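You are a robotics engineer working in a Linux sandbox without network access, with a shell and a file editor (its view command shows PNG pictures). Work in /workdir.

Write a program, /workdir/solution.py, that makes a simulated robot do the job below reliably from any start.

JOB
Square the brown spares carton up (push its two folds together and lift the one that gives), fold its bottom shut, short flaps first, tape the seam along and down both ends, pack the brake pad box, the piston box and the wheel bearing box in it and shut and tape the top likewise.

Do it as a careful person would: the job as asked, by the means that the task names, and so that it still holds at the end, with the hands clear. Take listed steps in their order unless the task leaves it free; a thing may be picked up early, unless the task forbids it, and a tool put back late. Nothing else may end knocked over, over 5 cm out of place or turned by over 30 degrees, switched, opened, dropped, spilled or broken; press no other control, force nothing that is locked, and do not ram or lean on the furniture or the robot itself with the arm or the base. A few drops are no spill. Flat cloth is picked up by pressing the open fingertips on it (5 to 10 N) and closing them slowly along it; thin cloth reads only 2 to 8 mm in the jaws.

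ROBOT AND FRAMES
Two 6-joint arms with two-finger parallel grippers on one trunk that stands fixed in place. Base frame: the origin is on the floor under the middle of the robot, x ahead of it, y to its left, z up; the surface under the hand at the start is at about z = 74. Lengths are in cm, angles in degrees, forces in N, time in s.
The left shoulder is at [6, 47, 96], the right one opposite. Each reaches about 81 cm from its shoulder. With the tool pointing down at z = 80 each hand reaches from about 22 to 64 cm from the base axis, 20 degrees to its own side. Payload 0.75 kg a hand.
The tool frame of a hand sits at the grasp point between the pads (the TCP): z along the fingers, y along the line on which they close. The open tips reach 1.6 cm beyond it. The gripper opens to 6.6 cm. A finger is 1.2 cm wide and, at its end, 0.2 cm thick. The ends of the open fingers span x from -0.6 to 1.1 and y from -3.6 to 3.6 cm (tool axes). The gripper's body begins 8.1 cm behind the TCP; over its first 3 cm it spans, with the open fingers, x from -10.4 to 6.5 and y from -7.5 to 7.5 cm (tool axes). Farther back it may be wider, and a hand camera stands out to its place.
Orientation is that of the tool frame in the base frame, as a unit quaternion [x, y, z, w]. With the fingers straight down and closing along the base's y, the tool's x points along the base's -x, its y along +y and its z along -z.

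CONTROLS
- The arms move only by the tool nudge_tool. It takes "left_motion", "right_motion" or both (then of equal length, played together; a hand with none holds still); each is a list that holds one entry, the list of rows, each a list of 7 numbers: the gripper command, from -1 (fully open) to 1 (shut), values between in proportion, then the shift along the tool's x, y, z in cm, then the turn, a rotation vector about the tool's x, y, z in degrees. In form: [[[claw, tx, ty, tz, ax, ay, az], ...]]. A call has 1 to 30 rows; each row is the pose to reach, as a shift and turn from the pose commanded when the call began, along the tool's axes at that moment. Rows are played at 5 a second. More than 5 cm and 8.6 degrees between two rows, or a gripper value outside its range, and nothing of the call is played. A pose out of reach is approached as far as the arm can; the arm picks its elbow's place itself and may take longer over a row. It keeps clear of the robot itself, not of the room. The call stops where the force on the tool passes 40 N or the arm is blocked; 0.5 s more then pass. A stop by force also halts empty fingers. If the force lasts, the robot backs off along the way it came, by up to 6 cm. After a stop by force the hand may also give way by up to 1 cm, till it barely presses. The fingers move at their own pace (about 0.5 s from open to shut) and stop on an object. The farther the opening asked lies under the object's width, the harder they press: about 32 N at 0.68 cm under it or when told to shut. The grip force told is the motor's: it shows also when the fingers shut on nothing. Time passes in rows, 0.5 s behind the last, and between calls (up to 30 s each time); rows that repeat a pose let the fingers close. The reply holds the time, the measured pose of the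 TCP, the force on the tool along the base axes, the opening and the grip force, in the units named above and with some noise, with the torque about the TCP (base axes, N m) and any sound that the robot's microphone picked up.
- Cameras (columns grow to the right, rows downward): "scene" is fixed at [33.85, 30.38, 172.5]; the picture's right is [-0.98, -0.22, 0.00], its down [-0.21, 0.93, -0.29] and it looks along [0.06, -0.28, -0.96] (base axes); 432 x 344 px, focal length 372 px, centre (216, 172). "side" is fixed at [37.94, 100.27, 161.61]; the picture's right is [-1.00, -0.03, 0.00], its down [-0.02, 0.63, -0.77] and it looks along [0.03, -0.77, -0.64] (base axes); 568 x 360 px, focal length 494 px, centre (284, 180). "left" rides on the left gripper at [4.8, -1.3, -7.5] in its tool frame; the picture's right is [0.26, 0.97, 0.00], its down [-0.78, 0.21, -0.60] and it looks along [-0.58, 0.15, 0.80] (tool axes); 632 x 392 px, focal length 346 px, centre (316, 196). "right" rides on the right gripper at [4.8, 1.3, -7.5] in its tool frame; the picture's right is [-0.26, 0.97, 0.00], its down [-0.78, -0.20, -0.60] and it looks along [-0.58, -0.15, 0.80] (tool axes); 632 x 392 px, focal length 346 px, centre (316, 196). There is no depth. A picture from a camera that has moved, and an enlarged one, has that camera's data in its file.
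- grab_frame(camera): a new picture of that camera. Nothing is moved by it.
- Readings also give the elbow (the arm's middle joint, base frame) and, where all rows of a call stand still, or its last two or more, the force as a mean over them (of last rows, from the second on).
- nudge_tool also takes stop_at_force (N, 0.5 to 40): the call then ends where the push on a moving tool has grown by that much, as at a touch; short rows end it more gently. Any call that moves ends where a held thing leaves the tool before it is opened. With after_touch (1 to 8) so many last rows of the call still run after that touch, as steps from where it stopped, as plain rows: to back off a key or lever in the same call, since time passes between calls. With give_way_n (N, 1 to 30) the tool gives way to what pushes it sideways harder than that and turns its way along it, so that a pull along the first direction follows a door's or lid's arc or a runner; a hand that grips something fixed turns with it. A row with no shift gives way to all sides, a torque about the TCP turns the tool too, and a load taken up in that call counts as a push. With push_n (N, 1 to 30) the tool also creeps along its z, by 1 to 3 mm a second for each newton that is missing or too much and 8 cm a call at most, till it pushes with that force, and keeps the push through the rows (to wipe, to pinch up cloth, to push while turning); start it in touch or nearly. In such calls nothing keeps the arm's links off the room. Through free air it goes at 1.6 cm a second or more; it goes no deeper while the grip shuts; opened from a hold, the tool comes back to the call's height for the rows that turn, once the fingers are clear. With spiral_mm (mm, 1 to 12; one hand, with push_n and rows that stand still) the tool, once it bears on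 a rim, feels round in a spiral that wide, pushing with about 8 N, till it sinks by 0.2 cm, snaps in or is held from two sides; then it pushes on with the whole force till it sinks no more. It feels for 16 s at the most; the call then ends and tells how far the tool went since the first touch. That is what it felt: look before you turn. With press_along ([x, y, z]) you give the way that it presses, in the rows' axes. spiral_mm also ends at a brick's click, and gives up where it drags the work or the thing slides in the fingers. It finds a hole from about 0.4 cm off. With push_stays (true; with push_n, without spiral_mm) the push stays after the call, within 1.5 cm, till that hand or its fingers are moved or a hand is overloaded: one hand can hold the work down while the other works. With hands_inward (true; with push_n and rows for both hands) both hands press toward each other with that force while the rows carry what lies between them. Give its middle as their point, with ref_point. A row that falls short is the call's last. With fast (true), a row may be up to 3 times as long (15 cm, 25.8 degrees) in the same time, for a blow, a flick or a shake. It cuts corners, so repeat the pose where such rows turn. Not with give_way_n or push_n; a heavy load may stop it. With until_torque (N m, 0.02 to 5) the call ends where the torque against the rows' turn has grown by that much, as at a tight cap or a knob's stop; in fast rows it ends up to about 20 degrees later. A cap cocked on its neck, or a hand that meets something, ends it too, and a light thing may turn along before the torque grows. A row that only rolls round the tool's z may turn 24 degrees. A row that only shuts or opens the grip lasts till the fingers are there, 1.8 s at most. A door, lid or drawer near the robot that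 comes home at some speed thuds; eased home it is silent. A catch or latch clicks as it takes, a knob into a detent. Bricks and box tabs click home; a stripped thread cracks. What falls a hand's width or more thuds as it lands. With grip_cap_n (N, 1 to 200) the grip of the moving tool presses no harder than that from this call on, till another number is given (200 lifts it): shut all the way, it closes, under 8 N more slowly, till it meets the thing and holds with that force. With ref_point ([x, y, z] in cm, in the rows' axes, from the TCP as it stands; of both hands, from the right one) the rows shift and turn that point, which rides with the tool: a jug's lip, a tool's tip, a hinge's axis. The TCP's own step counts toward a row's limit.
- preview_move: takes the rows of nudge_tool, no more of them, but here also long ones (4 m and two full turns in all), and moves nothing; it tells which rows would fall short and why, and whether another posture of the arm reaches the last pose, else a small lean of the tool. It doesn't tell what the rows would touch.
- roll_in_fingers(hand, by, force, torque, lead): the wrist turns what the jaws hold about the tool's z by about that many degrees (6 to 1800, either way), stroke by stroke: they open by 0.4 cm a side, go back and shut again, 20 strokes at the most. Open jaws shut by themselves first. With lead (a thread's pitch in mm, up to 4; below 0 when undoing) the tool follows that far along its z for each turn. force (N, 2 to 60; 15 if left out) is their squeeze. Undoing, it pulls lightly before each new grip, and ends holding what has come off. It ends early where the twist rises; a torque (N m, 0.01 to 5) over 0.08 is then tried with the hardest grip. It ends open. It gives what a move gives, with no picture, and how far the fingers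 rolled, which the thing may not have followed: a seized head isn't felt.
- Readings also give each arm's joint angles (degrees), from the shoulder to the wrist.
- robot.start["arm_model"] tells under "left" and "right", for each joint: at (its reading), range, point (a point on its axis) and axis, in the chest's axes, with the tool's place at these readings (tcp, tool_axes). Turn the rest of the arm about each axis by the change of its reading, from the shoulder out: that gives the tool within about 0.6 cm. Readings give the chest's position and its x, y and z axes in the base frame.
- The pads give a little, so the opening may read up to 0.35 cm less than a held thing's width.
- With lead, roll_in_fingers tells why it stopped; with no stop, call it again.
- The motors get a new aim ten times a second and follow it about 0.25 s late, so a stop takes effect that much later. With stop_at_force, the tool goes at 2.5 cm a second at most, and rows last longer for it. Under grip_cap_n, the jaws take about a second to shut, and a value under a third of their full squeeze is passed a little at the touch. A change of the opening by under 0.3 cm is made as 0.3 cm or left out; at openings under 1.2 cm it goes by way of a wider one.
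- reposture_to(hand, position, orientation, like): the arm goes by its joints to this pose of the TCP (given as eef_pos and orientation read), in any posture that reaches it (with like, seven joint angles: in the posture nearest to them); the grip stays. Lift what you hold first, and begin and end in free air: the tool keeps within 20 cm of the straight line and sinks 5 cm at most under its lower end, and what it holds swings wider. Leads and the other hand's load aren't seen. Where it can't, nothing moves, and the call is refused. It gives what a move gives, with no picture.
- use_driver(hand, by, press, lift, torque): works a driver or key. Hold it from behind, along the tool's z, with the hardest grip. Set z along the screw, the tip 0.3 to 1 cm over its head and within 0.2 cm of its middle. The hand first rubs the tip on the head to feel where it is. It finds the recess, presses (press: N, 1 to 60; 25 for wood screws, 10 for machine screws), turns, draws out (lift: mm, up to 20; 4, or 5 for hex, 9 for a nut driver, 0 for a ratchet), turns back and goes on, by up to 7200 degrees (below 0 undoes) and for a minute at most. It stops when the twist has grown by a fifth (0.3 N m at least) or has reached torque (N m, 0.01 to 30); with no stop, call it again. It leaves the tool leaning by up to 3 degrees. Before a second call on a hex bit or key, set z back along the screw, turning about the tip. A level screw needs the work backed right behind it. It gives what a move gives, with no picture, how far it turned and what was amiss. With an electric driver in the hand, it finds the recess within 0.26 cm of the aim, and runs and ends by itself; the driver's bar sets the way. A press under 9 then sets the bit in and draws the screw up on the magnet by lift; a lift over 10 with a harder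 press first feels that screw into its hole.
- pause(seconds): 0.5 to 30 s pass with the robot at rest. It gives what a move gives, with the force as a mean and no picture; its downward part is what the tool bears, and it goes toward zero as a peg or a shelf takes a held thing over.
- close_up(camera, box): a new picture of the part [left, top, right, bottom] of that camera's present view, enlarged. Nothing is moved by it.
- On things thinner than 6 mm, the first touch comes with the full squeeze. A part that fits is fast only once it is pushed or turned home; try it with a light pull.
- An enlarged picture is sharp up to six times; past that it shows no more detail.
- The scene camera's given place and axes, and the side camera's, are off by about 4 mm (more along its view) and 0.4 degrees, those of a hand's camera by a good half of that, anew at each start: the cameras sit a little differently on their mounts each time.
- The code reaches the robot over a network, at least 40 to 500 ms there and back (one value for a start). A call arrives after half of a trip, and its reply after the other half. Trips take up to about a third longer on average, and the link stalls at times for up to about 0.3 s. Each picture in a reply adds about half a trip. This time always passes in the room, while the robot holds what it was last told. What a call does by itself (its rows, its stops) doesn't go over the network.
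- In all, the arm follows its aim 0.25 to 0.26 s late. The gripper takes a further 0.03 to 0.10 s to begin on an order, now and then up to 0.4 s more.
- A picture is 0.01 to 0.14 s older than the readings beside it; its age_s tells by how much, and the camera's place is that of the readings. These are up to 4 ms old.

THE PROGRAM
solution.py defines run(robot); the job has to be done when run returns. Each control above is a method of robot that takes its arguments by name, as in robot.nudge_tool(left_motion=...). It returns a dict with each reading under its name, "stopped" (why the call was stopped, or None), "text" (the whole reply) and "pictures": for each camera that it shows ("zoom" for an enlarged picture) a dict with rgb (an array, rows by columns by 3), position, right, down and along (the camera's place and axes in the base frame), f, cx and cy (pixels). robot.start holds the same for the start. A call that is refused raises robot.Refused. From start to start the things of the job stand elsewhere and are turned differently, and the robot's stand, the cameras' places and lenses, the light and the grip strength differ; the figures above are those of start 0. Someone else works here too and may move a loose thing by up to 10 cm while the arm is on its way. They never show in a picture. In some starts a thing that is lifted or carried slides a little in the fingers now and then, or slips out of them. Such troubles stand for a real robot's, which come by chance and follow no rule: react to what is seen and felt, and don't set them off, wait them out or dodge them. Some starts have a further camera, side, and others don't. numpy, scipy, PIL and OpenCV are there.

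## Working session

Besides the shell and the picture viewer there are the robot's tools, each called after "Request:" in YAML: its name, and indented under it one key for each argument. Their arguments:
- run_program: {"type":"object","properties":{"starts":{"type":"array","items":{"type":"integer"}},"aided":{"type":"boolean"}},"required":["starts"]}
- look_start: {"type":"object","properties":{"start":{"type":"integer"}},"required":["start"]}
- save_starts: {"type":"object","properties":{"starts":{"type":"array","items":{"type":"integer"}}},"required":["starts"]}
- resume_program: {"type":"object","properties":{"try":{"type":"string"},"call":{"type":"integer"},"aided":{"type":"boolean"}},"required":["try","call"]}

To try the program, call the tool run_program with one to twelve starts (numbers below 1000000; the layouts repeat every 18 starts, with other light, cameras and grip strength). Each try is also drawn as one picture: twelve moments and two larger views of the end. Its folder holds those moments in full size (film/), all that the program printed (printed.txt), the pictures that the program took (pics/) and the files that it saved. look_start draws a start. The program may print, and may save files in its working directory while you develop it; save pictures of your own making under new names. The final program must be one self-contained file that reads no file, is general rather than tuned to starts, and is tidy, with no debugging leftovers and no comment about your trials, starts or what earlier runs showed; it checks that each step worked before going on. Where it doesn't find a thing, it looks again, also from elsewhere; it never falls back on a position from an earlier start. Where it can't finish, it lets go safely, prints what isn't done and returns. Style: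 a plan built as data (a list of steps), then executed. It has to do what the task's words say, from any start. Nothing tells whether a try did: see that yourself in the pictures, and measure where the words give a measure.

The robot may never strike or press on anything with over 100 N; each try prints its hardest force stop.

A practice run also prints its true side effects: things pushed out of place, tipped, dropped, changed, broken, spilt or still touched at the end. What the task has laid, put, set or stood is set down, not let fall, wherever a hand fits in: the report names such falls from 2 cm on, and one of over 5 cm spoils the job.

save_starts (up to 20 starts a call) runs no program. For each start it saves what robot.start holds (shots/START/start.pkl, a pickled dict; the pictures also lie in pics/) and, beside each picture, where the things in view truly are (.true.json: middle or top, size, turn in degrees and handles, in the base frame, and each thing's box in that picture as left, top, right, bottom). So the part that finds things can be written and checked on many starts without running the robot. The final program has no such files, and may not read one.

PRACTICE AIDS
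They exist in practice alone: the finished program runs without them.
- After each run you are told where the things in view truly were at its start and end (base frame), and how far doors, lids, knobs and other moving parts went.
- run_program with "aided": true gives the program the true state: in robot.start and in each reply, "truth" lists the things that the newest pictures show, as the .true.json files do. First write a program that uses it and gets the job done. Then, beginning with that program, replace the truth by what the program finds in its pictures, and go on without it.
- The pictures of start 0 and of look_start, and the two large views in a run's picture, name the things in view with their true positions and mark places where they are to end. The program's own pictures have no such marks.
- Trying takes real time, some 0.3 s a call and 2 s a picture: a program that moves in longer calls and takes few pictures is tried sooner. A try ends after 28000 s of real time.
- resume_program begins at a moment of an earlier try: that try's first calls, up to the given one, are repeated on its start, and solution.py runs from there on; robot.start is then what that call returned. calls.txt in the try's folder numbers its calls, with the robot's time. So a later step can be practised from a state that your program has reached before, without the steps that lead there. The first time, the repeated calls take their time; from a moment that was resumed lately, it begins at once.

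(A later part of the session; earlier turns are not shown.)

View /workdir/tmp/sheet_scene0.png

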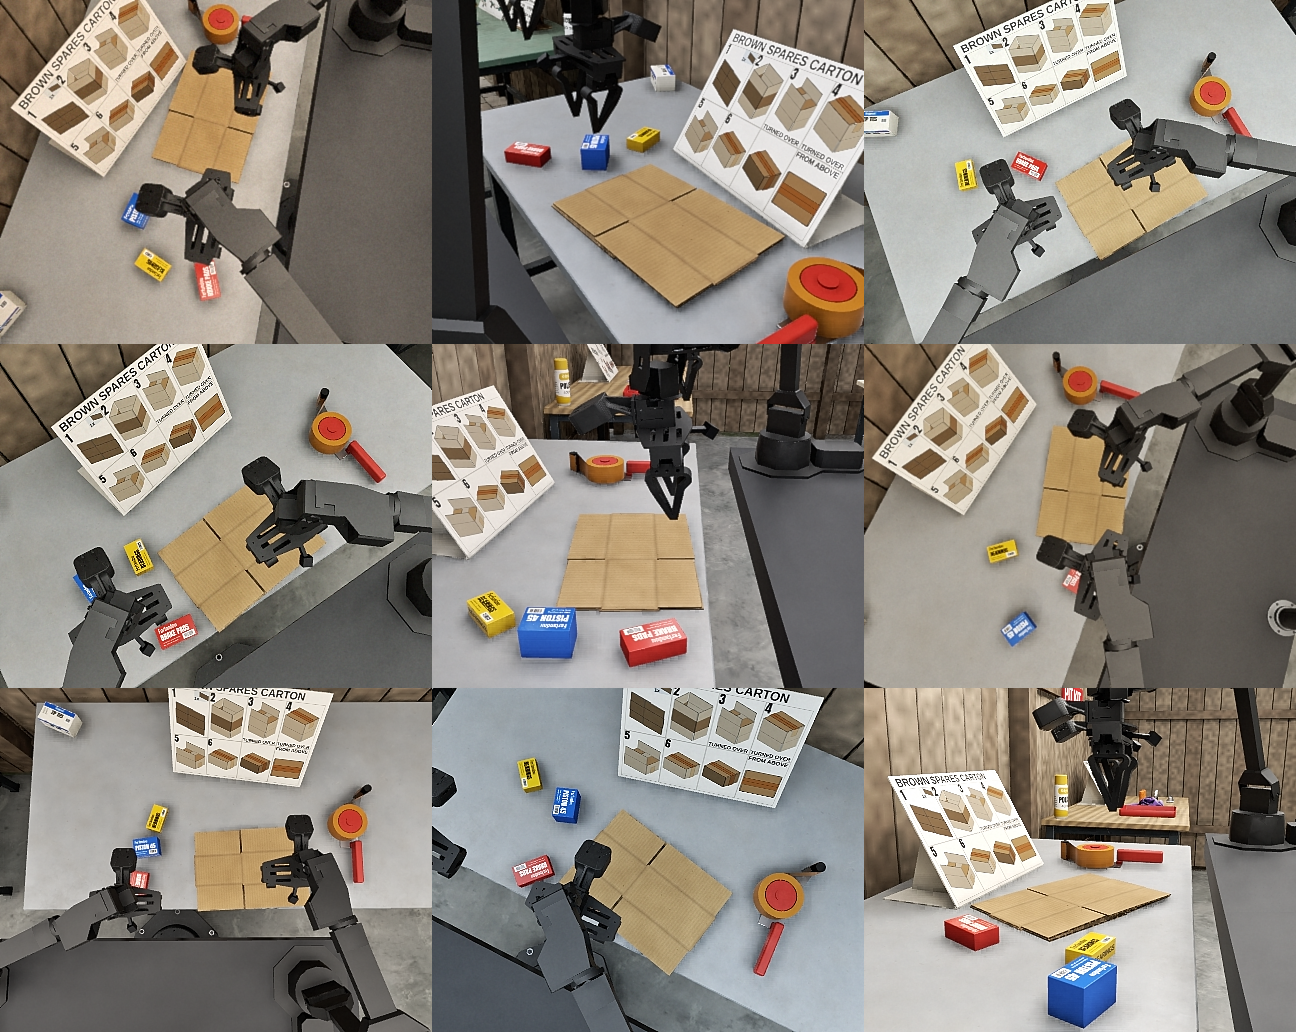

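View /workdir/tmp/sheet_side0.png

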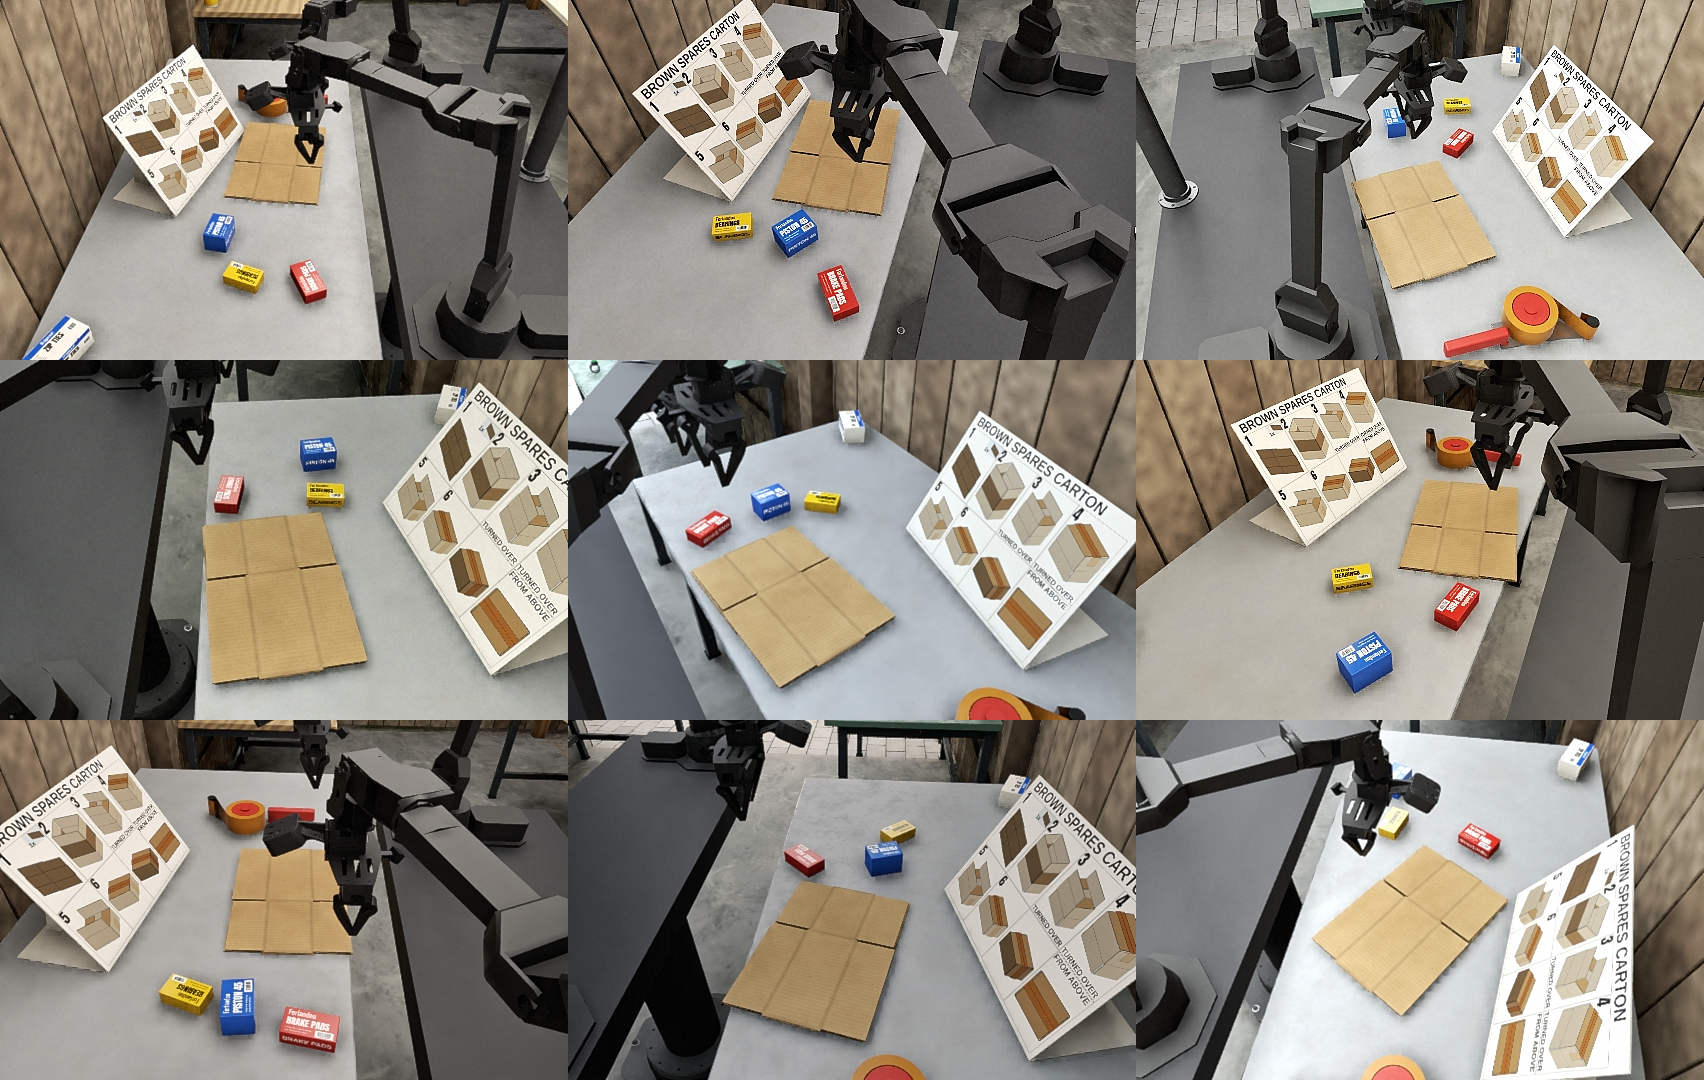

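```bash
cd /workdir; python3 -c "
import json,glob,pickle
for i in range(18):
    T={}
    for f in glob.glob(f'shots/{i}/pics/*.true.json'):
        for t in json.load(open(f))['things']:
            t.pop('box',None); T[t['name']]=t
    s=pickle.load(open(f'shots/{i}/start.pkl','rb'))
    print('--',i, 'sh',s['arm_model']['left']['point'][1],s['arm_model']['right']['point'][1], s['chest position'])
    for n,t in T.items():
        if 'flap' in n or 'wall' in n: 
            if 'left wall' in n: print('   ',n,t['pivot'],t['now'],t['centre'])
            continue
        if 'inside' in n: continue
        print('   ',n,t.get('centre'),t.get('size'),t.get('yaw'),t.get('foot_top_z'),{k:v for k,v in t.items() if k not in ('name','centre','size','yaw','foot_top_z','tilt')})
" | cut -c1-220
```

```text
-- 0 sh [6.0, 47.0, 0.0] [6.0, -47.0, 0.0] [-0.0, -0.02, 95.99]
    brown spares carton [44.7, -6.8, 74.2] [21.0, 10.1, 0.4] -95.0 [74.0, 74.3] {}
    brake pad box [35.7, 30.8, 75.5] [9.0, 5.0, 3.0] -66.0 [74.0, 77.0] {}
    piston box [56.8, 17.9, 76.6] [7.5, 5.4, 5.2] -100.0 [74.0, 79.2] {}
    wheel bearing box [49.8, 30.1, 75.4] [8.0, 4.6, 2.8] -20.0 [74.0, 76.8] {}
    brown spares carton left wall [44.3, -11.3, 74.9] 2.0 [44.9, -3.8, 74.8]
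    leaflet [71.5, -12.5, 87.3] [42.0, 19.3, 26.5] -109.0 [74.0, 100.5] {}
-- 1 sh [6.0, 47.0, 0.0] [6.0, -47.0, 0.0] [-0.01, -0.01, 96.0]
    brown spares carton [44.7, -5.0, 74.2] [21.0, 10.1, 0.4] -83.0 [74.0, 74.3] {}
    brake pad box [33.9, 24.3, 75.5] [9.0, 5.0, 3.0] 130.0 [74.0, 77.0] {}
    piston box [46.4, 15.0, 76.6] [7.5, 5.4, 5.2] -125.0 [74.0, 79.2] {}
    wheel bearing box [60.1, 16.8, 75.4] [8.0, 4.6, 2.8] -154.0 [74.0, 76.8] {}
    brown spares carton left wall [45.3, -9.4, 74.9] 2.0 [44.3, -2.0, 74.8]
-- 2 sh [6.0, 47.0, 0.0] [6.0, -47.0, 0.0] [0.0, 0.0, 96.01]
    brake pad box [51.9, 9.3, 75.5] [9.0, 5.0, 3.0] -140.0 [74.0, 77.0] {}
    piston box [36.2, 22.0, 76.6] [7.5, 5.4, 5.2] -92.0 [74.0, 79.2] {}
    wheel bearing box [57.3, 26.5, 75.4] [8.0, 4.6, 2.8] -11.0 [74.0, 76.8] {}
    brown spares carton left wall [33.5, -11.0, 74.9] 2.0 [32.8, -3.6, 74.8]
-- 3 sh [6.0, 47.0, 0.0] [6.0, -47.0, 0.0] [-0.0, -0.0, 96.01]
    brown spares carton [39.0, -11.1, 74.2] [21.0, 10.1, 0.4] -85.0 [74.0, 74.3] {}
    brake pad box [31.1, 6.3, 75.5] [9.0, 5.0, 3.0] -100.0 [74.0, 77.0] {}
    piston box [51.5, 17.2, 76.6] [7.5, 5.4, 5.2] 5.0 [74.0, 79.2] {}
    wheel bearing box [51.8, 4.7, 75.4] [8.0, 4.6, 2.8] -7.0 [74.0, 76.8] {}
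    brown spares carton left wall [39.4, -15.5, 74.9] 2.0 [38.8, -8.1, 74.8]
-- 4 sh [6.0, 47.0, 0.0] [6.0, -47.0, 0.0] [0.01, 0.0, 96.01]
    brown spares carton [40.5, -6.9, 74.2] [21.0, 10.1, 0.4] -85.0 [74.0, 74.3] {}
    brake pad box [35.1, 12.4, 75.5] [9.0, 5.0, 3.0] 23.0 [74.0, 77.0] {}
    piston box [50.8, 12.8, 76.6] [7.5, 5.4, 5.2] 3.0 [74.0, 79.2] {}
    wheel bearing box [61.9, 7.5, 75.4] [8.0, 4.6, 2.8] 135.0 [74.0, 76.8] {}
    brown spares carton left wall [40.8, -11.4, 74.9] 2.0 [40.2, -3.9, 74.8]
-- 5 sh [6.0, 47.0, 0.0] [6.0, -47.0, 0.0] [0.01, -0.0, 96.0]
    brown spares carton [38.3, -10.9, 74.2] [21.0, 10.1, 0.4] -77.0 [74.0, 74.3] {}
    brake pad box [32.5, 8.5, 75.5] [9.0, 5.0, 3.0] 80.0 [74.0, 77.0] {}
    piston box [42.3, 27.4, 76.6] [7.5, 5.4, 5.2] 59.0 [74.0, 79.2] {}
    wheel bearing box [55.1, 9.6, 75.4] [8.0, 4.6, 2.8] -143.0 [74.0, 76.8] {}
    brown spares carton left wall [39.4, -15.2, 74.9] 2.0 [37.7, -7.9, 74.8]
-- 6 sh [6.0, 47.0, 0.0] [6.0, -47.0, 0.0] [0.01, 0.01, 95.99]
    brown spares carton [38.6, -24.8, 74.2] [21.0, 10.1, 0.4] -87.0 [74.0, 74.3] {}
    brake pad box [33.4, 3.3, 75.5] [9.0, 5.0, 3.0] 171.0 [74.0, 77.0] {}
    piston box [45.3, 0.6, 76.6] [7.5, 5.4, 5.2] -82.0 [74.0, 79.2] {}
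    wheel bearing box [54.9, -2.2, 75.4] [8.0, 4.6, 2.8] -18.0 [74.0, 76.8] {}
    brown spares carton left wall [38.8, -29.3, 74.9] 2.0 [38.4, -21.8, 74.8]
    red tape gun [49.4, -63.5, 76.9] [30.7, 12.5, 5.8] 0.0 [74.0, 79.8] {'handles': [[40.0, -65.2, 76.9]]}
-- 7 sh [6.0, 47.0, 0.0] [6.0, -47.0, 0.0] [-0.01, 0.02, 96.0]
    brown spares carton [47.7, -10.1, 74.2] [21.0, 10.1, 0.4] -103.0 [74.0, 74.3] {}
    brake pad box [37.7, 9.3, 75.5] [9.0, 5.0, 3.0] 137.0 [74.0, 77.0] {}
    piston box [56.2, 9.6, 76.6] [7.5, 5.4, 5.2] -161.0 [74.0, 79.2] {}
    wheel bearing box [59.7, 22.7, 75.4] [8.0, 4.6, 2.8] -140.0 [74.0, 76.8] {}
    brown spares carton left wall [46.7, -14.5, 74.9] 2.0 [48.4, -7.2, 74.8]
-- 8 sh [6.0, 47.0, 0.0] [6.0, -47.0, 0.0] [0.01, 0.01, 95.98]
    brown spares carton [50.2, -10.9, 74.2] [21.0, 10.1, 0.4] -123.0 [74.0, 74.3] {}
    brake pad box [58.5, 6.6, 75.5] [9.0, 5.0, 3.0] -30.0 [74.0, 77.0] {}
    piston box [35.2, 24.1, 76.6] [7.5, 5.4, 5.2] 68.0 [74.0, 79.2] {}
    wheel bearing box [37.0, 9.6, 75.4] [8.0, 4.6, 2.8] -108.0 [74.0, 76.8] {}
    brown spares carton left wall [47.7, -14.7, 74.9] 2.0 [51.8, -8.4, 74.8]
    leaflet [74.7, -29.4, 87.3] [42.0, 19.3, 26.5] -98.0 [74.0, 100.5] {}
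    red tape gun [44.4, -53.5, 76.9] [30.7, 12.5, 5.8] 0.0 [74.0, 79.8] {'handles': [[35.0, -55.2, 76.9]]}
-- 9 sh [6.0, 47.0, 0.0] [6.0, -47.0, 0.0] [-0.01, 0.0, 96.01]
    brown spares carton [40.0, -13.2, 74.2] [21.0, 10.1, 0.4] -70.0 [74.0, 74.3] {}
    brake pad box [30.5, 5.8, 75.5] [9.0, 5.0, 3.0] 48.0 [74.0, 77.0] {}
    piston box [57.3, -0.1, 76.6] [7.5, 5.4, 5.2] 83.0 [74.0, 79.2] {}
    wheel bearing box [43.9, 7.1, 75.4] [8.0, 4.6, 2.8] -151.0 [74.0, 76.8] {}
    brown spares carton left wall [41.5, -17.4, 74.9] 2.0 [38.9, -10.4, 74.8]
-- 10 sh [6.0, 47.0, 0.0] [6.0, -47.0, 0.0] [-0.0, 0.0, 96.01]
    brake pad box [46.7, 5.0, 75.5] [9.0, 5.0, 3.0] 10.0 [74.0, 77.0] {}
    piston box [33.7, -2.1, 76.6] [7.5, 5.4, 5.2] -34.0 [74.0, 79.2] {}
    wheel bearing box [60.3, -7.5, 75.4] [8.0, 4.6, 2.8] -89.0 [74.0, 76.8] {}
    brown spares carton left wall [40.1, -30.4, 74.9] 2.0 [39.5, -22.9, 74.8]
-- 11 sh [6.0, 47.0, 0.0] [6.0, -47.0, 0.0] [0.0, -0.0, 95.99]
    brown spares carton [45.0, -16.1, 74.2] [21.0, 10.1, 0.4] -74.0 [74.0, 74.3] {}
    brake pad box [32.7, 8.4, 75.5] [9.0, 5.0, 3.0] 34.0 [74.0, 77.0] {}
    piston box [50.1, 12.2, 76.6] [7.5, 5.4, 5.2] -77.0 [74.0, 79.2] {}
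    wheel bearing box [42.1, 27.1, 75.4] [8.0, 4.6, 2.8] -138.0 [74.0, 76.8] {}
    brown spares carton left wall [46.3, -20.4, 74.9] 2.0 [44.2, -13.2, 74.8]
-- 12 sh [6.0, 47.0, 0.0] [6.0, -47.0, 0.0] [0.02, -0.01, 96.02]
    brown spares carton [50.0, -2.5, 74.2] [21.0, 10.1, 0.4] -90.0 [74.0, 74.3] {}
    brake pad box [41.1, 13.9, 75.5] [9.0, 5.0, 3.0] -152.0 [74.0, 77.0] {}
    piston box [36.6, 26.0, 76.6] [7.5, 5.4, 5.2] -82.0 [74.0, 79.2] {}
    wheel bearing box [64.2, 28.1, 75.4] [8.0, 4.6, 2.8] 21.0 [74.0, 76.8] {}
    brown spares carton left wall [50.0, -7.0, 74.9] 2.0 [50.0, 0.5, 74.8]
-- 13 sh [6.0, 47.0, 0.0] [6.0, -47.0, 0.0] [0.0, -0.01, 96.0]
    brown spares carton [48.9, -18.9, 74.2] [21.0, 10.1, 0.4] -81.0 [74.0, 74.3] {}
    brake pad box [38.0, 0.7, 75.5] [9.0, 5.0, 3.0] 109.0 [74.0, 77.0] {}
    piston box [40.1, 17.9, 76.6] [7.5, 5.4, 5.2] -13.0 [74.0, 79.2] {}
    wheel bearing box [50.5, 0.7, 75.4] [8.0, 4.6, 2.8] 126.0 [74.0, 76.8] {}
    brown spares carton left wall [49.6, -23.3, 74.9] 2.0 [48.4, -15.9, 74.8]
-- 14 sh [6.0, 47.0, 0.0] [6.0, -47.0, 0.0] [-0.01, -0.01, 95.98]
    brown spares carton [38.4, -17.4, 74.2] [21.0, 10.1, 0.4] -108.0 [74.0, 74.3] {}
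    brake pad box [53.7, 16.2, 75.5] [9.0, 5.0, 3.0] -66.0 [74.0, 77.0] {}
    piston box [35.0, 5.3, 76.6] [7.5, 5.4, 5.2] 135.0 [74.0, 79.2] {}
    wheel bearing box [51.8, 4.1, 75.4] [8.0, 4.6, 2.8] 164.0 [74.0, 76.8] {}
    red tape gun [44.4, -53.5, 76.9] [30.7, 12.5, 5.8] 0.0 [74.0, 79.8] {'handles': [[35.0, -55.2, 76.9]]}
    brown spares carton left wall [37.1, -21.6, 74.9] 2.0 [39.4, -14.5, 74.8]
-- 15 sh [6.0, 47.0, 0.0] [6.0, -47.0, 0.0] [-0.01, -0.01, 96.02]
    brown spares carton [32.6, -14.2, 74.2] [21.0, 10.1, 0.4] -94.0 [74.0, 74.3] {}
    brake pad box [41.7, 5.9, 75.5] [9.0, 5.0, 3.0] 36.0 [74.0, 77.0] {}
    piston box [31.5, 15.6, 76.6] [7.5, 5.4, 5.2] 107.0 [74.0, 79.2] {}
    wheel bearing box [55.3, 13.9, 75.4] [8.0, 4.6, 2.8] 169.0 [74.0, 76.8] {}
    brown spares carton left wall [32.2, -18.6, 74.9] 2.0 [32.8, -11.1, 74.8]
-- 16 sh [6.0, 47.0, 0.0] [6.0, -47.0, 0.0] [0.01, -0.01, 96.0]
    brown spares carton [40.5, -11.3, 74.2] [21.0, 10.1, 0.4] -71.0 [74.0, 74.3] {}
    brake pad box [48.1, 10.2, 75.5] [9.0, 5.0, 3.0] -47.0 [74.0, 77.0] {}
    piston box [50.6, 28.9, 76.6] [7.5, 5.4, 5.2] -120.0 [74.0, 79.2] {}
    wheel bearing box [31.8, 26.4, 75.4] [8.0, 4.6, 2.8] 34.0 [74.0, 76.8] {}
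    brown spares carton left wall [42.0, -15.5, 74.9] 2.0 [39.6, -8.4, 74.8]
-- 17 sh [6.0, 47.0, 0.0] [6.0, -47.0, 0.0] [-0.0, -0.0, 96.01]
    brown spares carton [46.5, -11.1, 74.2] [21.0, 10.1, 0.4] -84.0 [74.0, 74.3] {}
    brake pad box [30.4, 4.0, 75.5] [9.0, 5.0, 3.0] 178.0 [74.0, 77.0] {}
    piston box [33.1, 23.8, 76.6] [7.5, 5.4, 5.2] -157.0 [74.0, 79.2] {}
    wheel bearing box [46.4, 8.3, 75.4] [8.0, 4.6, 2.8] 114.0 [74.0, 76.8] {}
    brown spares carton left wall [46.9, -15.5, 74.9] 2.0 [46.2, -8.1, 74.8]
```

View /workdir/tmp/sheet_scene1.png

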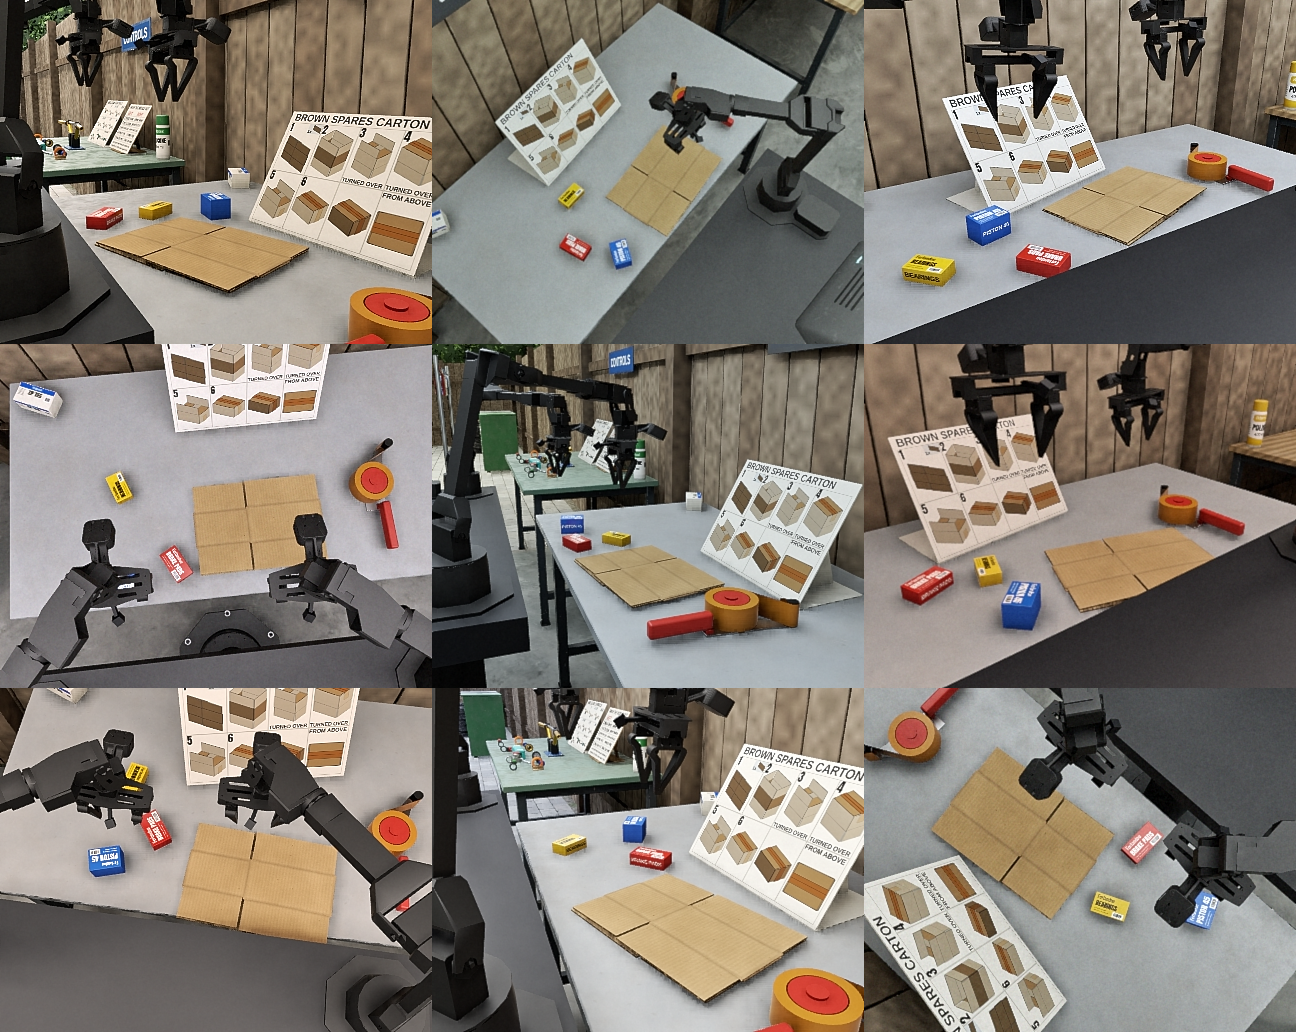

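View /workdir/tmp/sheet_side1.png

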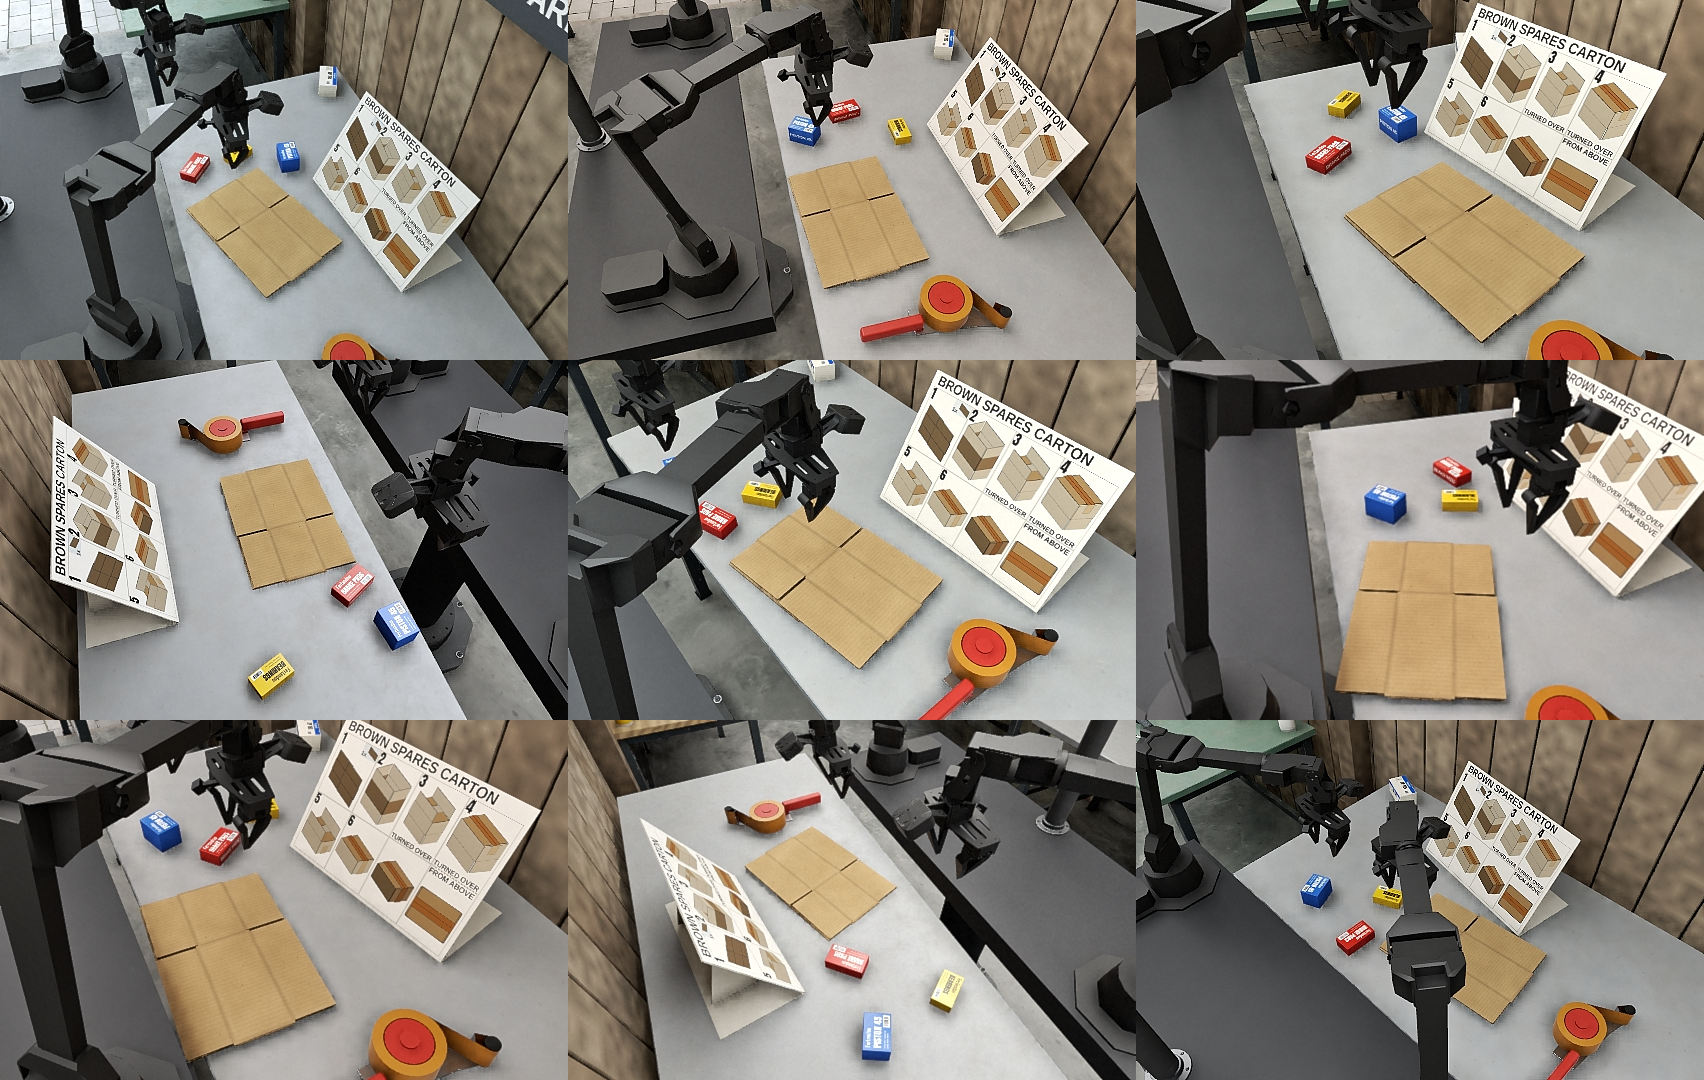

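```bash
cd /workdir; cat > solution.py <<'EOF'
import numpy as np, json
from PIL import Image
def run(robot):
    s=robot.start
    print([k for k in s.keys()])
    print(json.dumps(s.get('truth'))[:6000])
    def zoom(cam,box,name):
        r=robot.close_up(camera=cam,box=box)
        p=r['pictures']['zoom']
        print(name,p['rgb'].shape,p['f'],p['cx'],p['cy'],r['clock'] if 'clock' in r else None)
        print(r['text'])
        Image.fromarray(p['rgb']).save(name+'.png')
    zoom('scene',[30,0,150,100],'z_leaf1')
    zoom('scene',[120,0,240,100],'z_leaf2')
    zoom('scene',[40,70,160,175],'z_leaf3')
    zoom('scene',[130,50,240,140],'z_leaf4')
    zoom('scene',[290,35,400,145],'z_gun')
EOF
```

```text
(no output)
```

Request:
run_program:
  starts: [3]
  aided: true

```text
start 3: the program ran to its end; ended at 2 s after 5 calls; force stops 0; side effects: none; picture: runs/003_start3/film.png
truly, at the start (base frame, cm): brown spares carton middle [39.0, -11.1, 74.2], turned -85.0 degrees; brake pad box middle [31.1, 6.3, 75.5], turned -100.0 degrees; brown spares carton inside top [34.6, -11.5, 81.8], turned -85.0 degrees; piston box middle [51.5, 17.2, 76.6], turned 5.0 degrees; wheel bearing box middle [51.8, 4.7, 75.4], turned -7.0 degrees; brown spares carton back bottom flap middle [31.5, -26.8, 75.1], turned to 0.0 degrees (shut 90.0, open 0.0); brown spares carton front bottom flap middle [30.2, -11.9, 74.2], turned to 0.0 degrees (shut 90.0, open 0.0); brown spares carton left bottom flap middle [30.3, -8.8, 74.8], turned to 0.0 degrees (shut 90.0, open 0.0); brown spares carton back wall middle [40.4, -26.0, 75.1], turned to 178.0 degrees (shut 90.0, open 0.0); brown spares carton left wall middle [38.8, -8.1, 74.8], turned to 2.0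 degrees (shut 90.0, open 0.0); brown spares carton right bottom flap middle [32.2, -29.8, 74.4], turned to -0.0 degrees (shut 90.0, open 0.0); brown spares carton right wall middle [40.7, -29.0, 74.4], turned to 2.0 degrees (shut 90.0, open 0.0); brown spares carton left top flap middle [47.2, -7.3, 74.8], turned to 0.0 degrees (shut 90.0, open 0.0); brown spares carton back top flap middle [49.2, -25.2, 75.1], turned to 0.0 degrees (shut 90.0, open 0.0); brown spares carton front top flap middle [47.9, -10.3, 74.2], turned to 0.0 degrees (shut 90.0, open 0.0); brown spares carton right top flap middle [49.1, -28.2, 74.4], turned to -0.0 degrees (shut 90.0, open 0.0)
truly, at the end (base frame, cm): brown spares carton middle [39.0, -11.1, 74.2], turned -85.0 degrees; brake pad box middle [31.1, 6.3, 75.5], turned -100.0 degrees; brown spares carton inside top [34.6, -11.5, 81.8], turned -85.0 degrees; piston box middle [51.5, 17.2, 76.6], turned 5.0 degrees; wheel bearing box middle [51.8, 4.7, 75.4], turned -7.0 degrees; brown spares carton back bottom flap middle [31.5, -26.8, 75.1], turned to 0.0 degrees (shut 90.0, open 0.0); brown spares carton front bottom flap middle [30.2, -11.9, 74.2], turned to 0.0 degrees (shut 90.0, open 0.0); brown spares carton left bottom flap middle [30.3, -8.8, 74.8], turned to 0.0 degrees (shut 90.0, open 0.0); brown spares carton back wall middle [40.4, -26.0, 75.1], turned to 178.0 degrees (shut 90.0, open 0.0); brown spares carton left wall middle [38.8, -8.1, 74.8], turned to 2.0 degrees (shut 90.0, open 0.0); brown spares carton right bottom flap middle [32.2, -29.8, 74.4], turned to -0.0 degrees (shut 90.0, open 0.0); brown spares carton right wall middle [40.7, -29.0, 74.4], turned to 2.0 degrees (shut 90.0, open 0.0); brown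 spares carton left top flap middle [47.2, -7.3, 74.8], turned to 0.0 degrees (shut 90.0, open 0.0); brown spares carton back top flap middle [49.2, -25.2, 75.1], turned to 0.0 degrees (shut 90.0, open 0.0); brown spares carton front top flap middle [47.9, -10.3, 74.2], turned to 0.0 degrees (shut 90.0, open 0.0); brown spares carton right top flap middle [49.1, -28.2, 74.4], turned to -0.0 degrees (shut 90.0, open 0.0)
truly, parts that move: brown spares carton back bottom flap turns from 90 (shut) to 0 (open) degrees: 0 at the start, 0 to 0 on the way, 0 at the end; brown spares carton front bottom flap turns from 90 (shut) to 0 (open) degrees: 0 at the start, 0 to 0 on the way, 0 at the end; brown spares carton left bottom flap turns from 90 (shut) to 0 (open) degrees: 0 at the start, 0 to 0 on the way, 0 at the end; brown spares carton back wall turns from 90 (shut) to 0 (open) degrees: 178 at the start, 178 to 178 on the way, 178 at the end; brown spares carton left wall turns from 90 (shut) to 0 (open) degrees: 2 at the start, 2 to 2 on the way, 2 at the end; brown spares carton right bottom flap turns from 90 (shut) to 0 (open) degrees: -0 at the start, -0 to -0 on the way, -0 at the end; brown spares carton right wall turns from 90 (shut) to 0 (open) degrees: 2 at the start, 2 to 2 on the way, 2 at the end; brown spares carton left top flap turns from 90 (shut) to 0 (open) degrees: 0 at the start, 0 to 0 on the way, 0 at the end
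moves": "turns", "axis": [-0.09, 1.0, 0.0], "pivot": [34.0, -11.5, 74.2], "now": 0.0, "shut_open": [90.0, 0.0]}, {"name": "brown spares carton left bottom flap", "centre": [30.3, -8.8, 74.8], "handles": [[27.6, -11.5, 74.9]], "moves": "turns", "axis": [0.09, -1.0, 0.03], "pivot": [34.1, -8.5, 74.8], "now": 0.0, "shut_open": [90.0, 0.0]}, {"name": "brown spares carton back wall", "centre": [40.4, -26.0, 75.1], "moves": "turns", "axis": [-1.0, -0.09, 0.0], "pivot": [41.4, -36.5, 74.9], "now": 178.0, "shut_open": [90.0, 0.0]}, {"name": "brown spares carton left wall", "centre": [38.8, -8.1, 74.8], "moves": "turns", "axis": [-1.0, -0.09, 0.0], "pivot": [39.4, -15.5, 74.9], "now": 2.0, "shut_open": [90.0, 0.0]}, {"name": "brown spares carton right bottom flap", "centre": [32.2, -29.8, 74.4], "handles": [[29.0, -27.7, 74.4]], "moves": "turns", "axis": [-0.09, 1.0, -0.03], "pivot": [36.0, -29.4, 74.4], "now": -0.0, "shut_open": [90.0, 0.0]}, {"name": "brown spares carton right wall", "centre": [40.7, -29.0, 74.4], "moves": "turns", "axis": [-1.0, -0.09, 0.0], "pivot": [40.0, -21.5, 74.3], "now": 2.0, "shut_open": [90.0, 0.0]}, {"name": "brown spares carton left top flap", "centre": [47.2, -7.3, 74.8], "handles": [[50.2, -7.0, 74.8]], "moves": "turns", "axis": [-0.09, 1.0, -0.03], "pivot": [43.4, -7.6, 74.8], "now": 0.0, "shut_open": [90.0, 0.0]}, {"name": "brown spares carton back top flap", "centre": [49.2, -25.2, 75.1], "handles": [[52.2, -24.9, 75.1]], "moves": "turns", "axis": [-0.09, 1.0, 0.0], "pivot": [45.4, -25.5, 75.1], "now": 0.0, "shut_open": [90.0, 0.0]}, {"name": "brown spares carton front top flap", "centre": [47.9, -10.3, 74.2], "handles": [[50.8, -10.0, 74.2]], "moves": "turns", "axis": [0.09, -1.0, 0.0], "pivot": [44.1, -10.6, 74.2], "now": 0.0, "shut_open": [90.0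, 0.0]}, {"name": "brown spares carton right top flap", "centre": [49.1, -28.2, 74.4], "handles": [[52.1, -28.0, 74.4]], "moves": "turns", "axis": [0.09, -1.0, 0.03], "pivot": [45.3, -28.6, 74.4], "now": -0.0, "shut_open": [90.0, 0.0]}]
z_leaf1 (344, 432, 3) 1391.6 649.4 591.7 None
3.44 times; it has an f, cx and cy of its own
z_leaf2 (344, 432, 3) 1391.6 339.8 591.7 None
3.44 times; it has an f, cx and cy of its own
z_leaf3 (344, 432, 3) 1325.3 596.0 334.2 None
3.28 times; it has an f, cx and cy of its own
z_leaf4 (344, 432, 3) 1546.2 334.5 466.3 None
3.82 times; it has an f, cx and cy of its own
z_gun (344, 432, 3) 1265.1 -187.4 428.4 None
3.13 times; it has an f, cx and cy of its own
```

```bash
cd /workdir; ls -R runs/003_start3 | head -40; cat runs/003_start3/calls.txt; head -c 1500 runs/003_start3/printed.txt; python3 -c "
from PIL import Image
import glob
fs=sorted(glob.glob('runs/003_start3/**/z_*.png',recursive=True)); print(fs)
S=Image.new('RGB',(432*3,344*2))
for i,f in enumerate(fs): S.paste(Image.open(f),((i%3)*432,(i//3)*344))
S.save('tmp/a.png')"
```

```text
runs/003_start3:
calls.txt
film
film.png
pics
printed.txt
solution.py
z_gun.png
z_leaf1.png
z_leaf2.png
z_leaf3.png
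z_leaf4.png

runs/003_start3/film:
00_0s.png
01_0s.png
02_0s.png
03_0s.png
04_0s.png
05_0s.png
06_2s.png
07_2s.png
08_2s.png
09_2s.png
10_2s.png
11_2s.png

runs/003_start3/pics:
000_left.json
000_left.png
000_right.json
000_right.png
000_scene.json
000_scene.png
000_side.json
000_side.png
001_zoom.json
001_zoom.png
002_zoom.json
002_zoom.png
1 0.1 s close_up
2 0.6 s close_up
3 1.0 s close_up
4 1.6 s close_up
5 2.1 s close_up
['stopped', 'text', 'clock', 'left_eef_pos', 'left_orientation', 'left_contact_force', 'left_moment', 'left_gripper_width', 'left_grasp_force', 'left_joint angles', 'left_elbow', 'right_eef_pos', 'right_orientation', 'right_contact_force', 'right_moment', 'right_gripper_width', 'right_grasp_force', 'right_joint angles', 'right_elbow', 'chest position', 'chest axes', 'truth', 'pictures', 'arm_model']
[{"name": "brown spares carton", "centre": [39.0, -11.1, 74.2], "size": [21.0, 10.1, 0.4], "yaw": -85.0, "tilt": 0, "foot_top_z": [74.0, 74.3]}, {"name": "brake pad box", "centre": [31.1, 6.3, 75.5], "size": [9.0, 5.0, 3.0], "yaw": -100.0, "tilt": 0, "foot_top_z": [74.0, 77.0]}, {"name": "brown spares carton inside", "top": [34.6, -11.5, 81.8], "size": [19.8, 13.8], "yaw": -85.0}, {"name": "piston box", "centre": [51.5, 17.2, 76.6], "size": [7.5, 5.4, 5.2], "yaw": 5.0, "tilt": 0, "foot_top_z": [74.0, 79.2]}, {"name": "wheel bearing box", "centre": [51.8, 4.7, 75.4], "size": [8.0, 4.6, 2.8], "yaw": -7.0, "tilt": 0, "foot_top_z": [74.0, 76.8]}, {"name": "brown spares carton back bottom flap", "centre": [31.5, -26.8, 75.1], "handles": [[28.9, -30.5, 75.1]], "moves": "turns", "axis": [0.09, -1.0, 0.0], "pivot": [35.4, -26.5, 75.1], "now": 0.0, "shut_open": [90.0, 0.0]}, {"name": "brown spares carton front bottom flap", "centre": [30.2, -11.9, 74.2], "handles":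 [[26.9, -8.8, 74.2]], "moves": "turns", "axis": [-0.09, 1.0, 0.0], "pivot": [34.0, -11.5, 74.2], "now": 0.0, "shut_open": [90.['runs/003_start3/z_gun.png', 'runs/003_start3/z_leaf1.png', 'runs/003_start3/z_leaf2.png', 'runs/003_start3/z_leaf3.png', 'runs/003_start3/z_leaf4.png']
```

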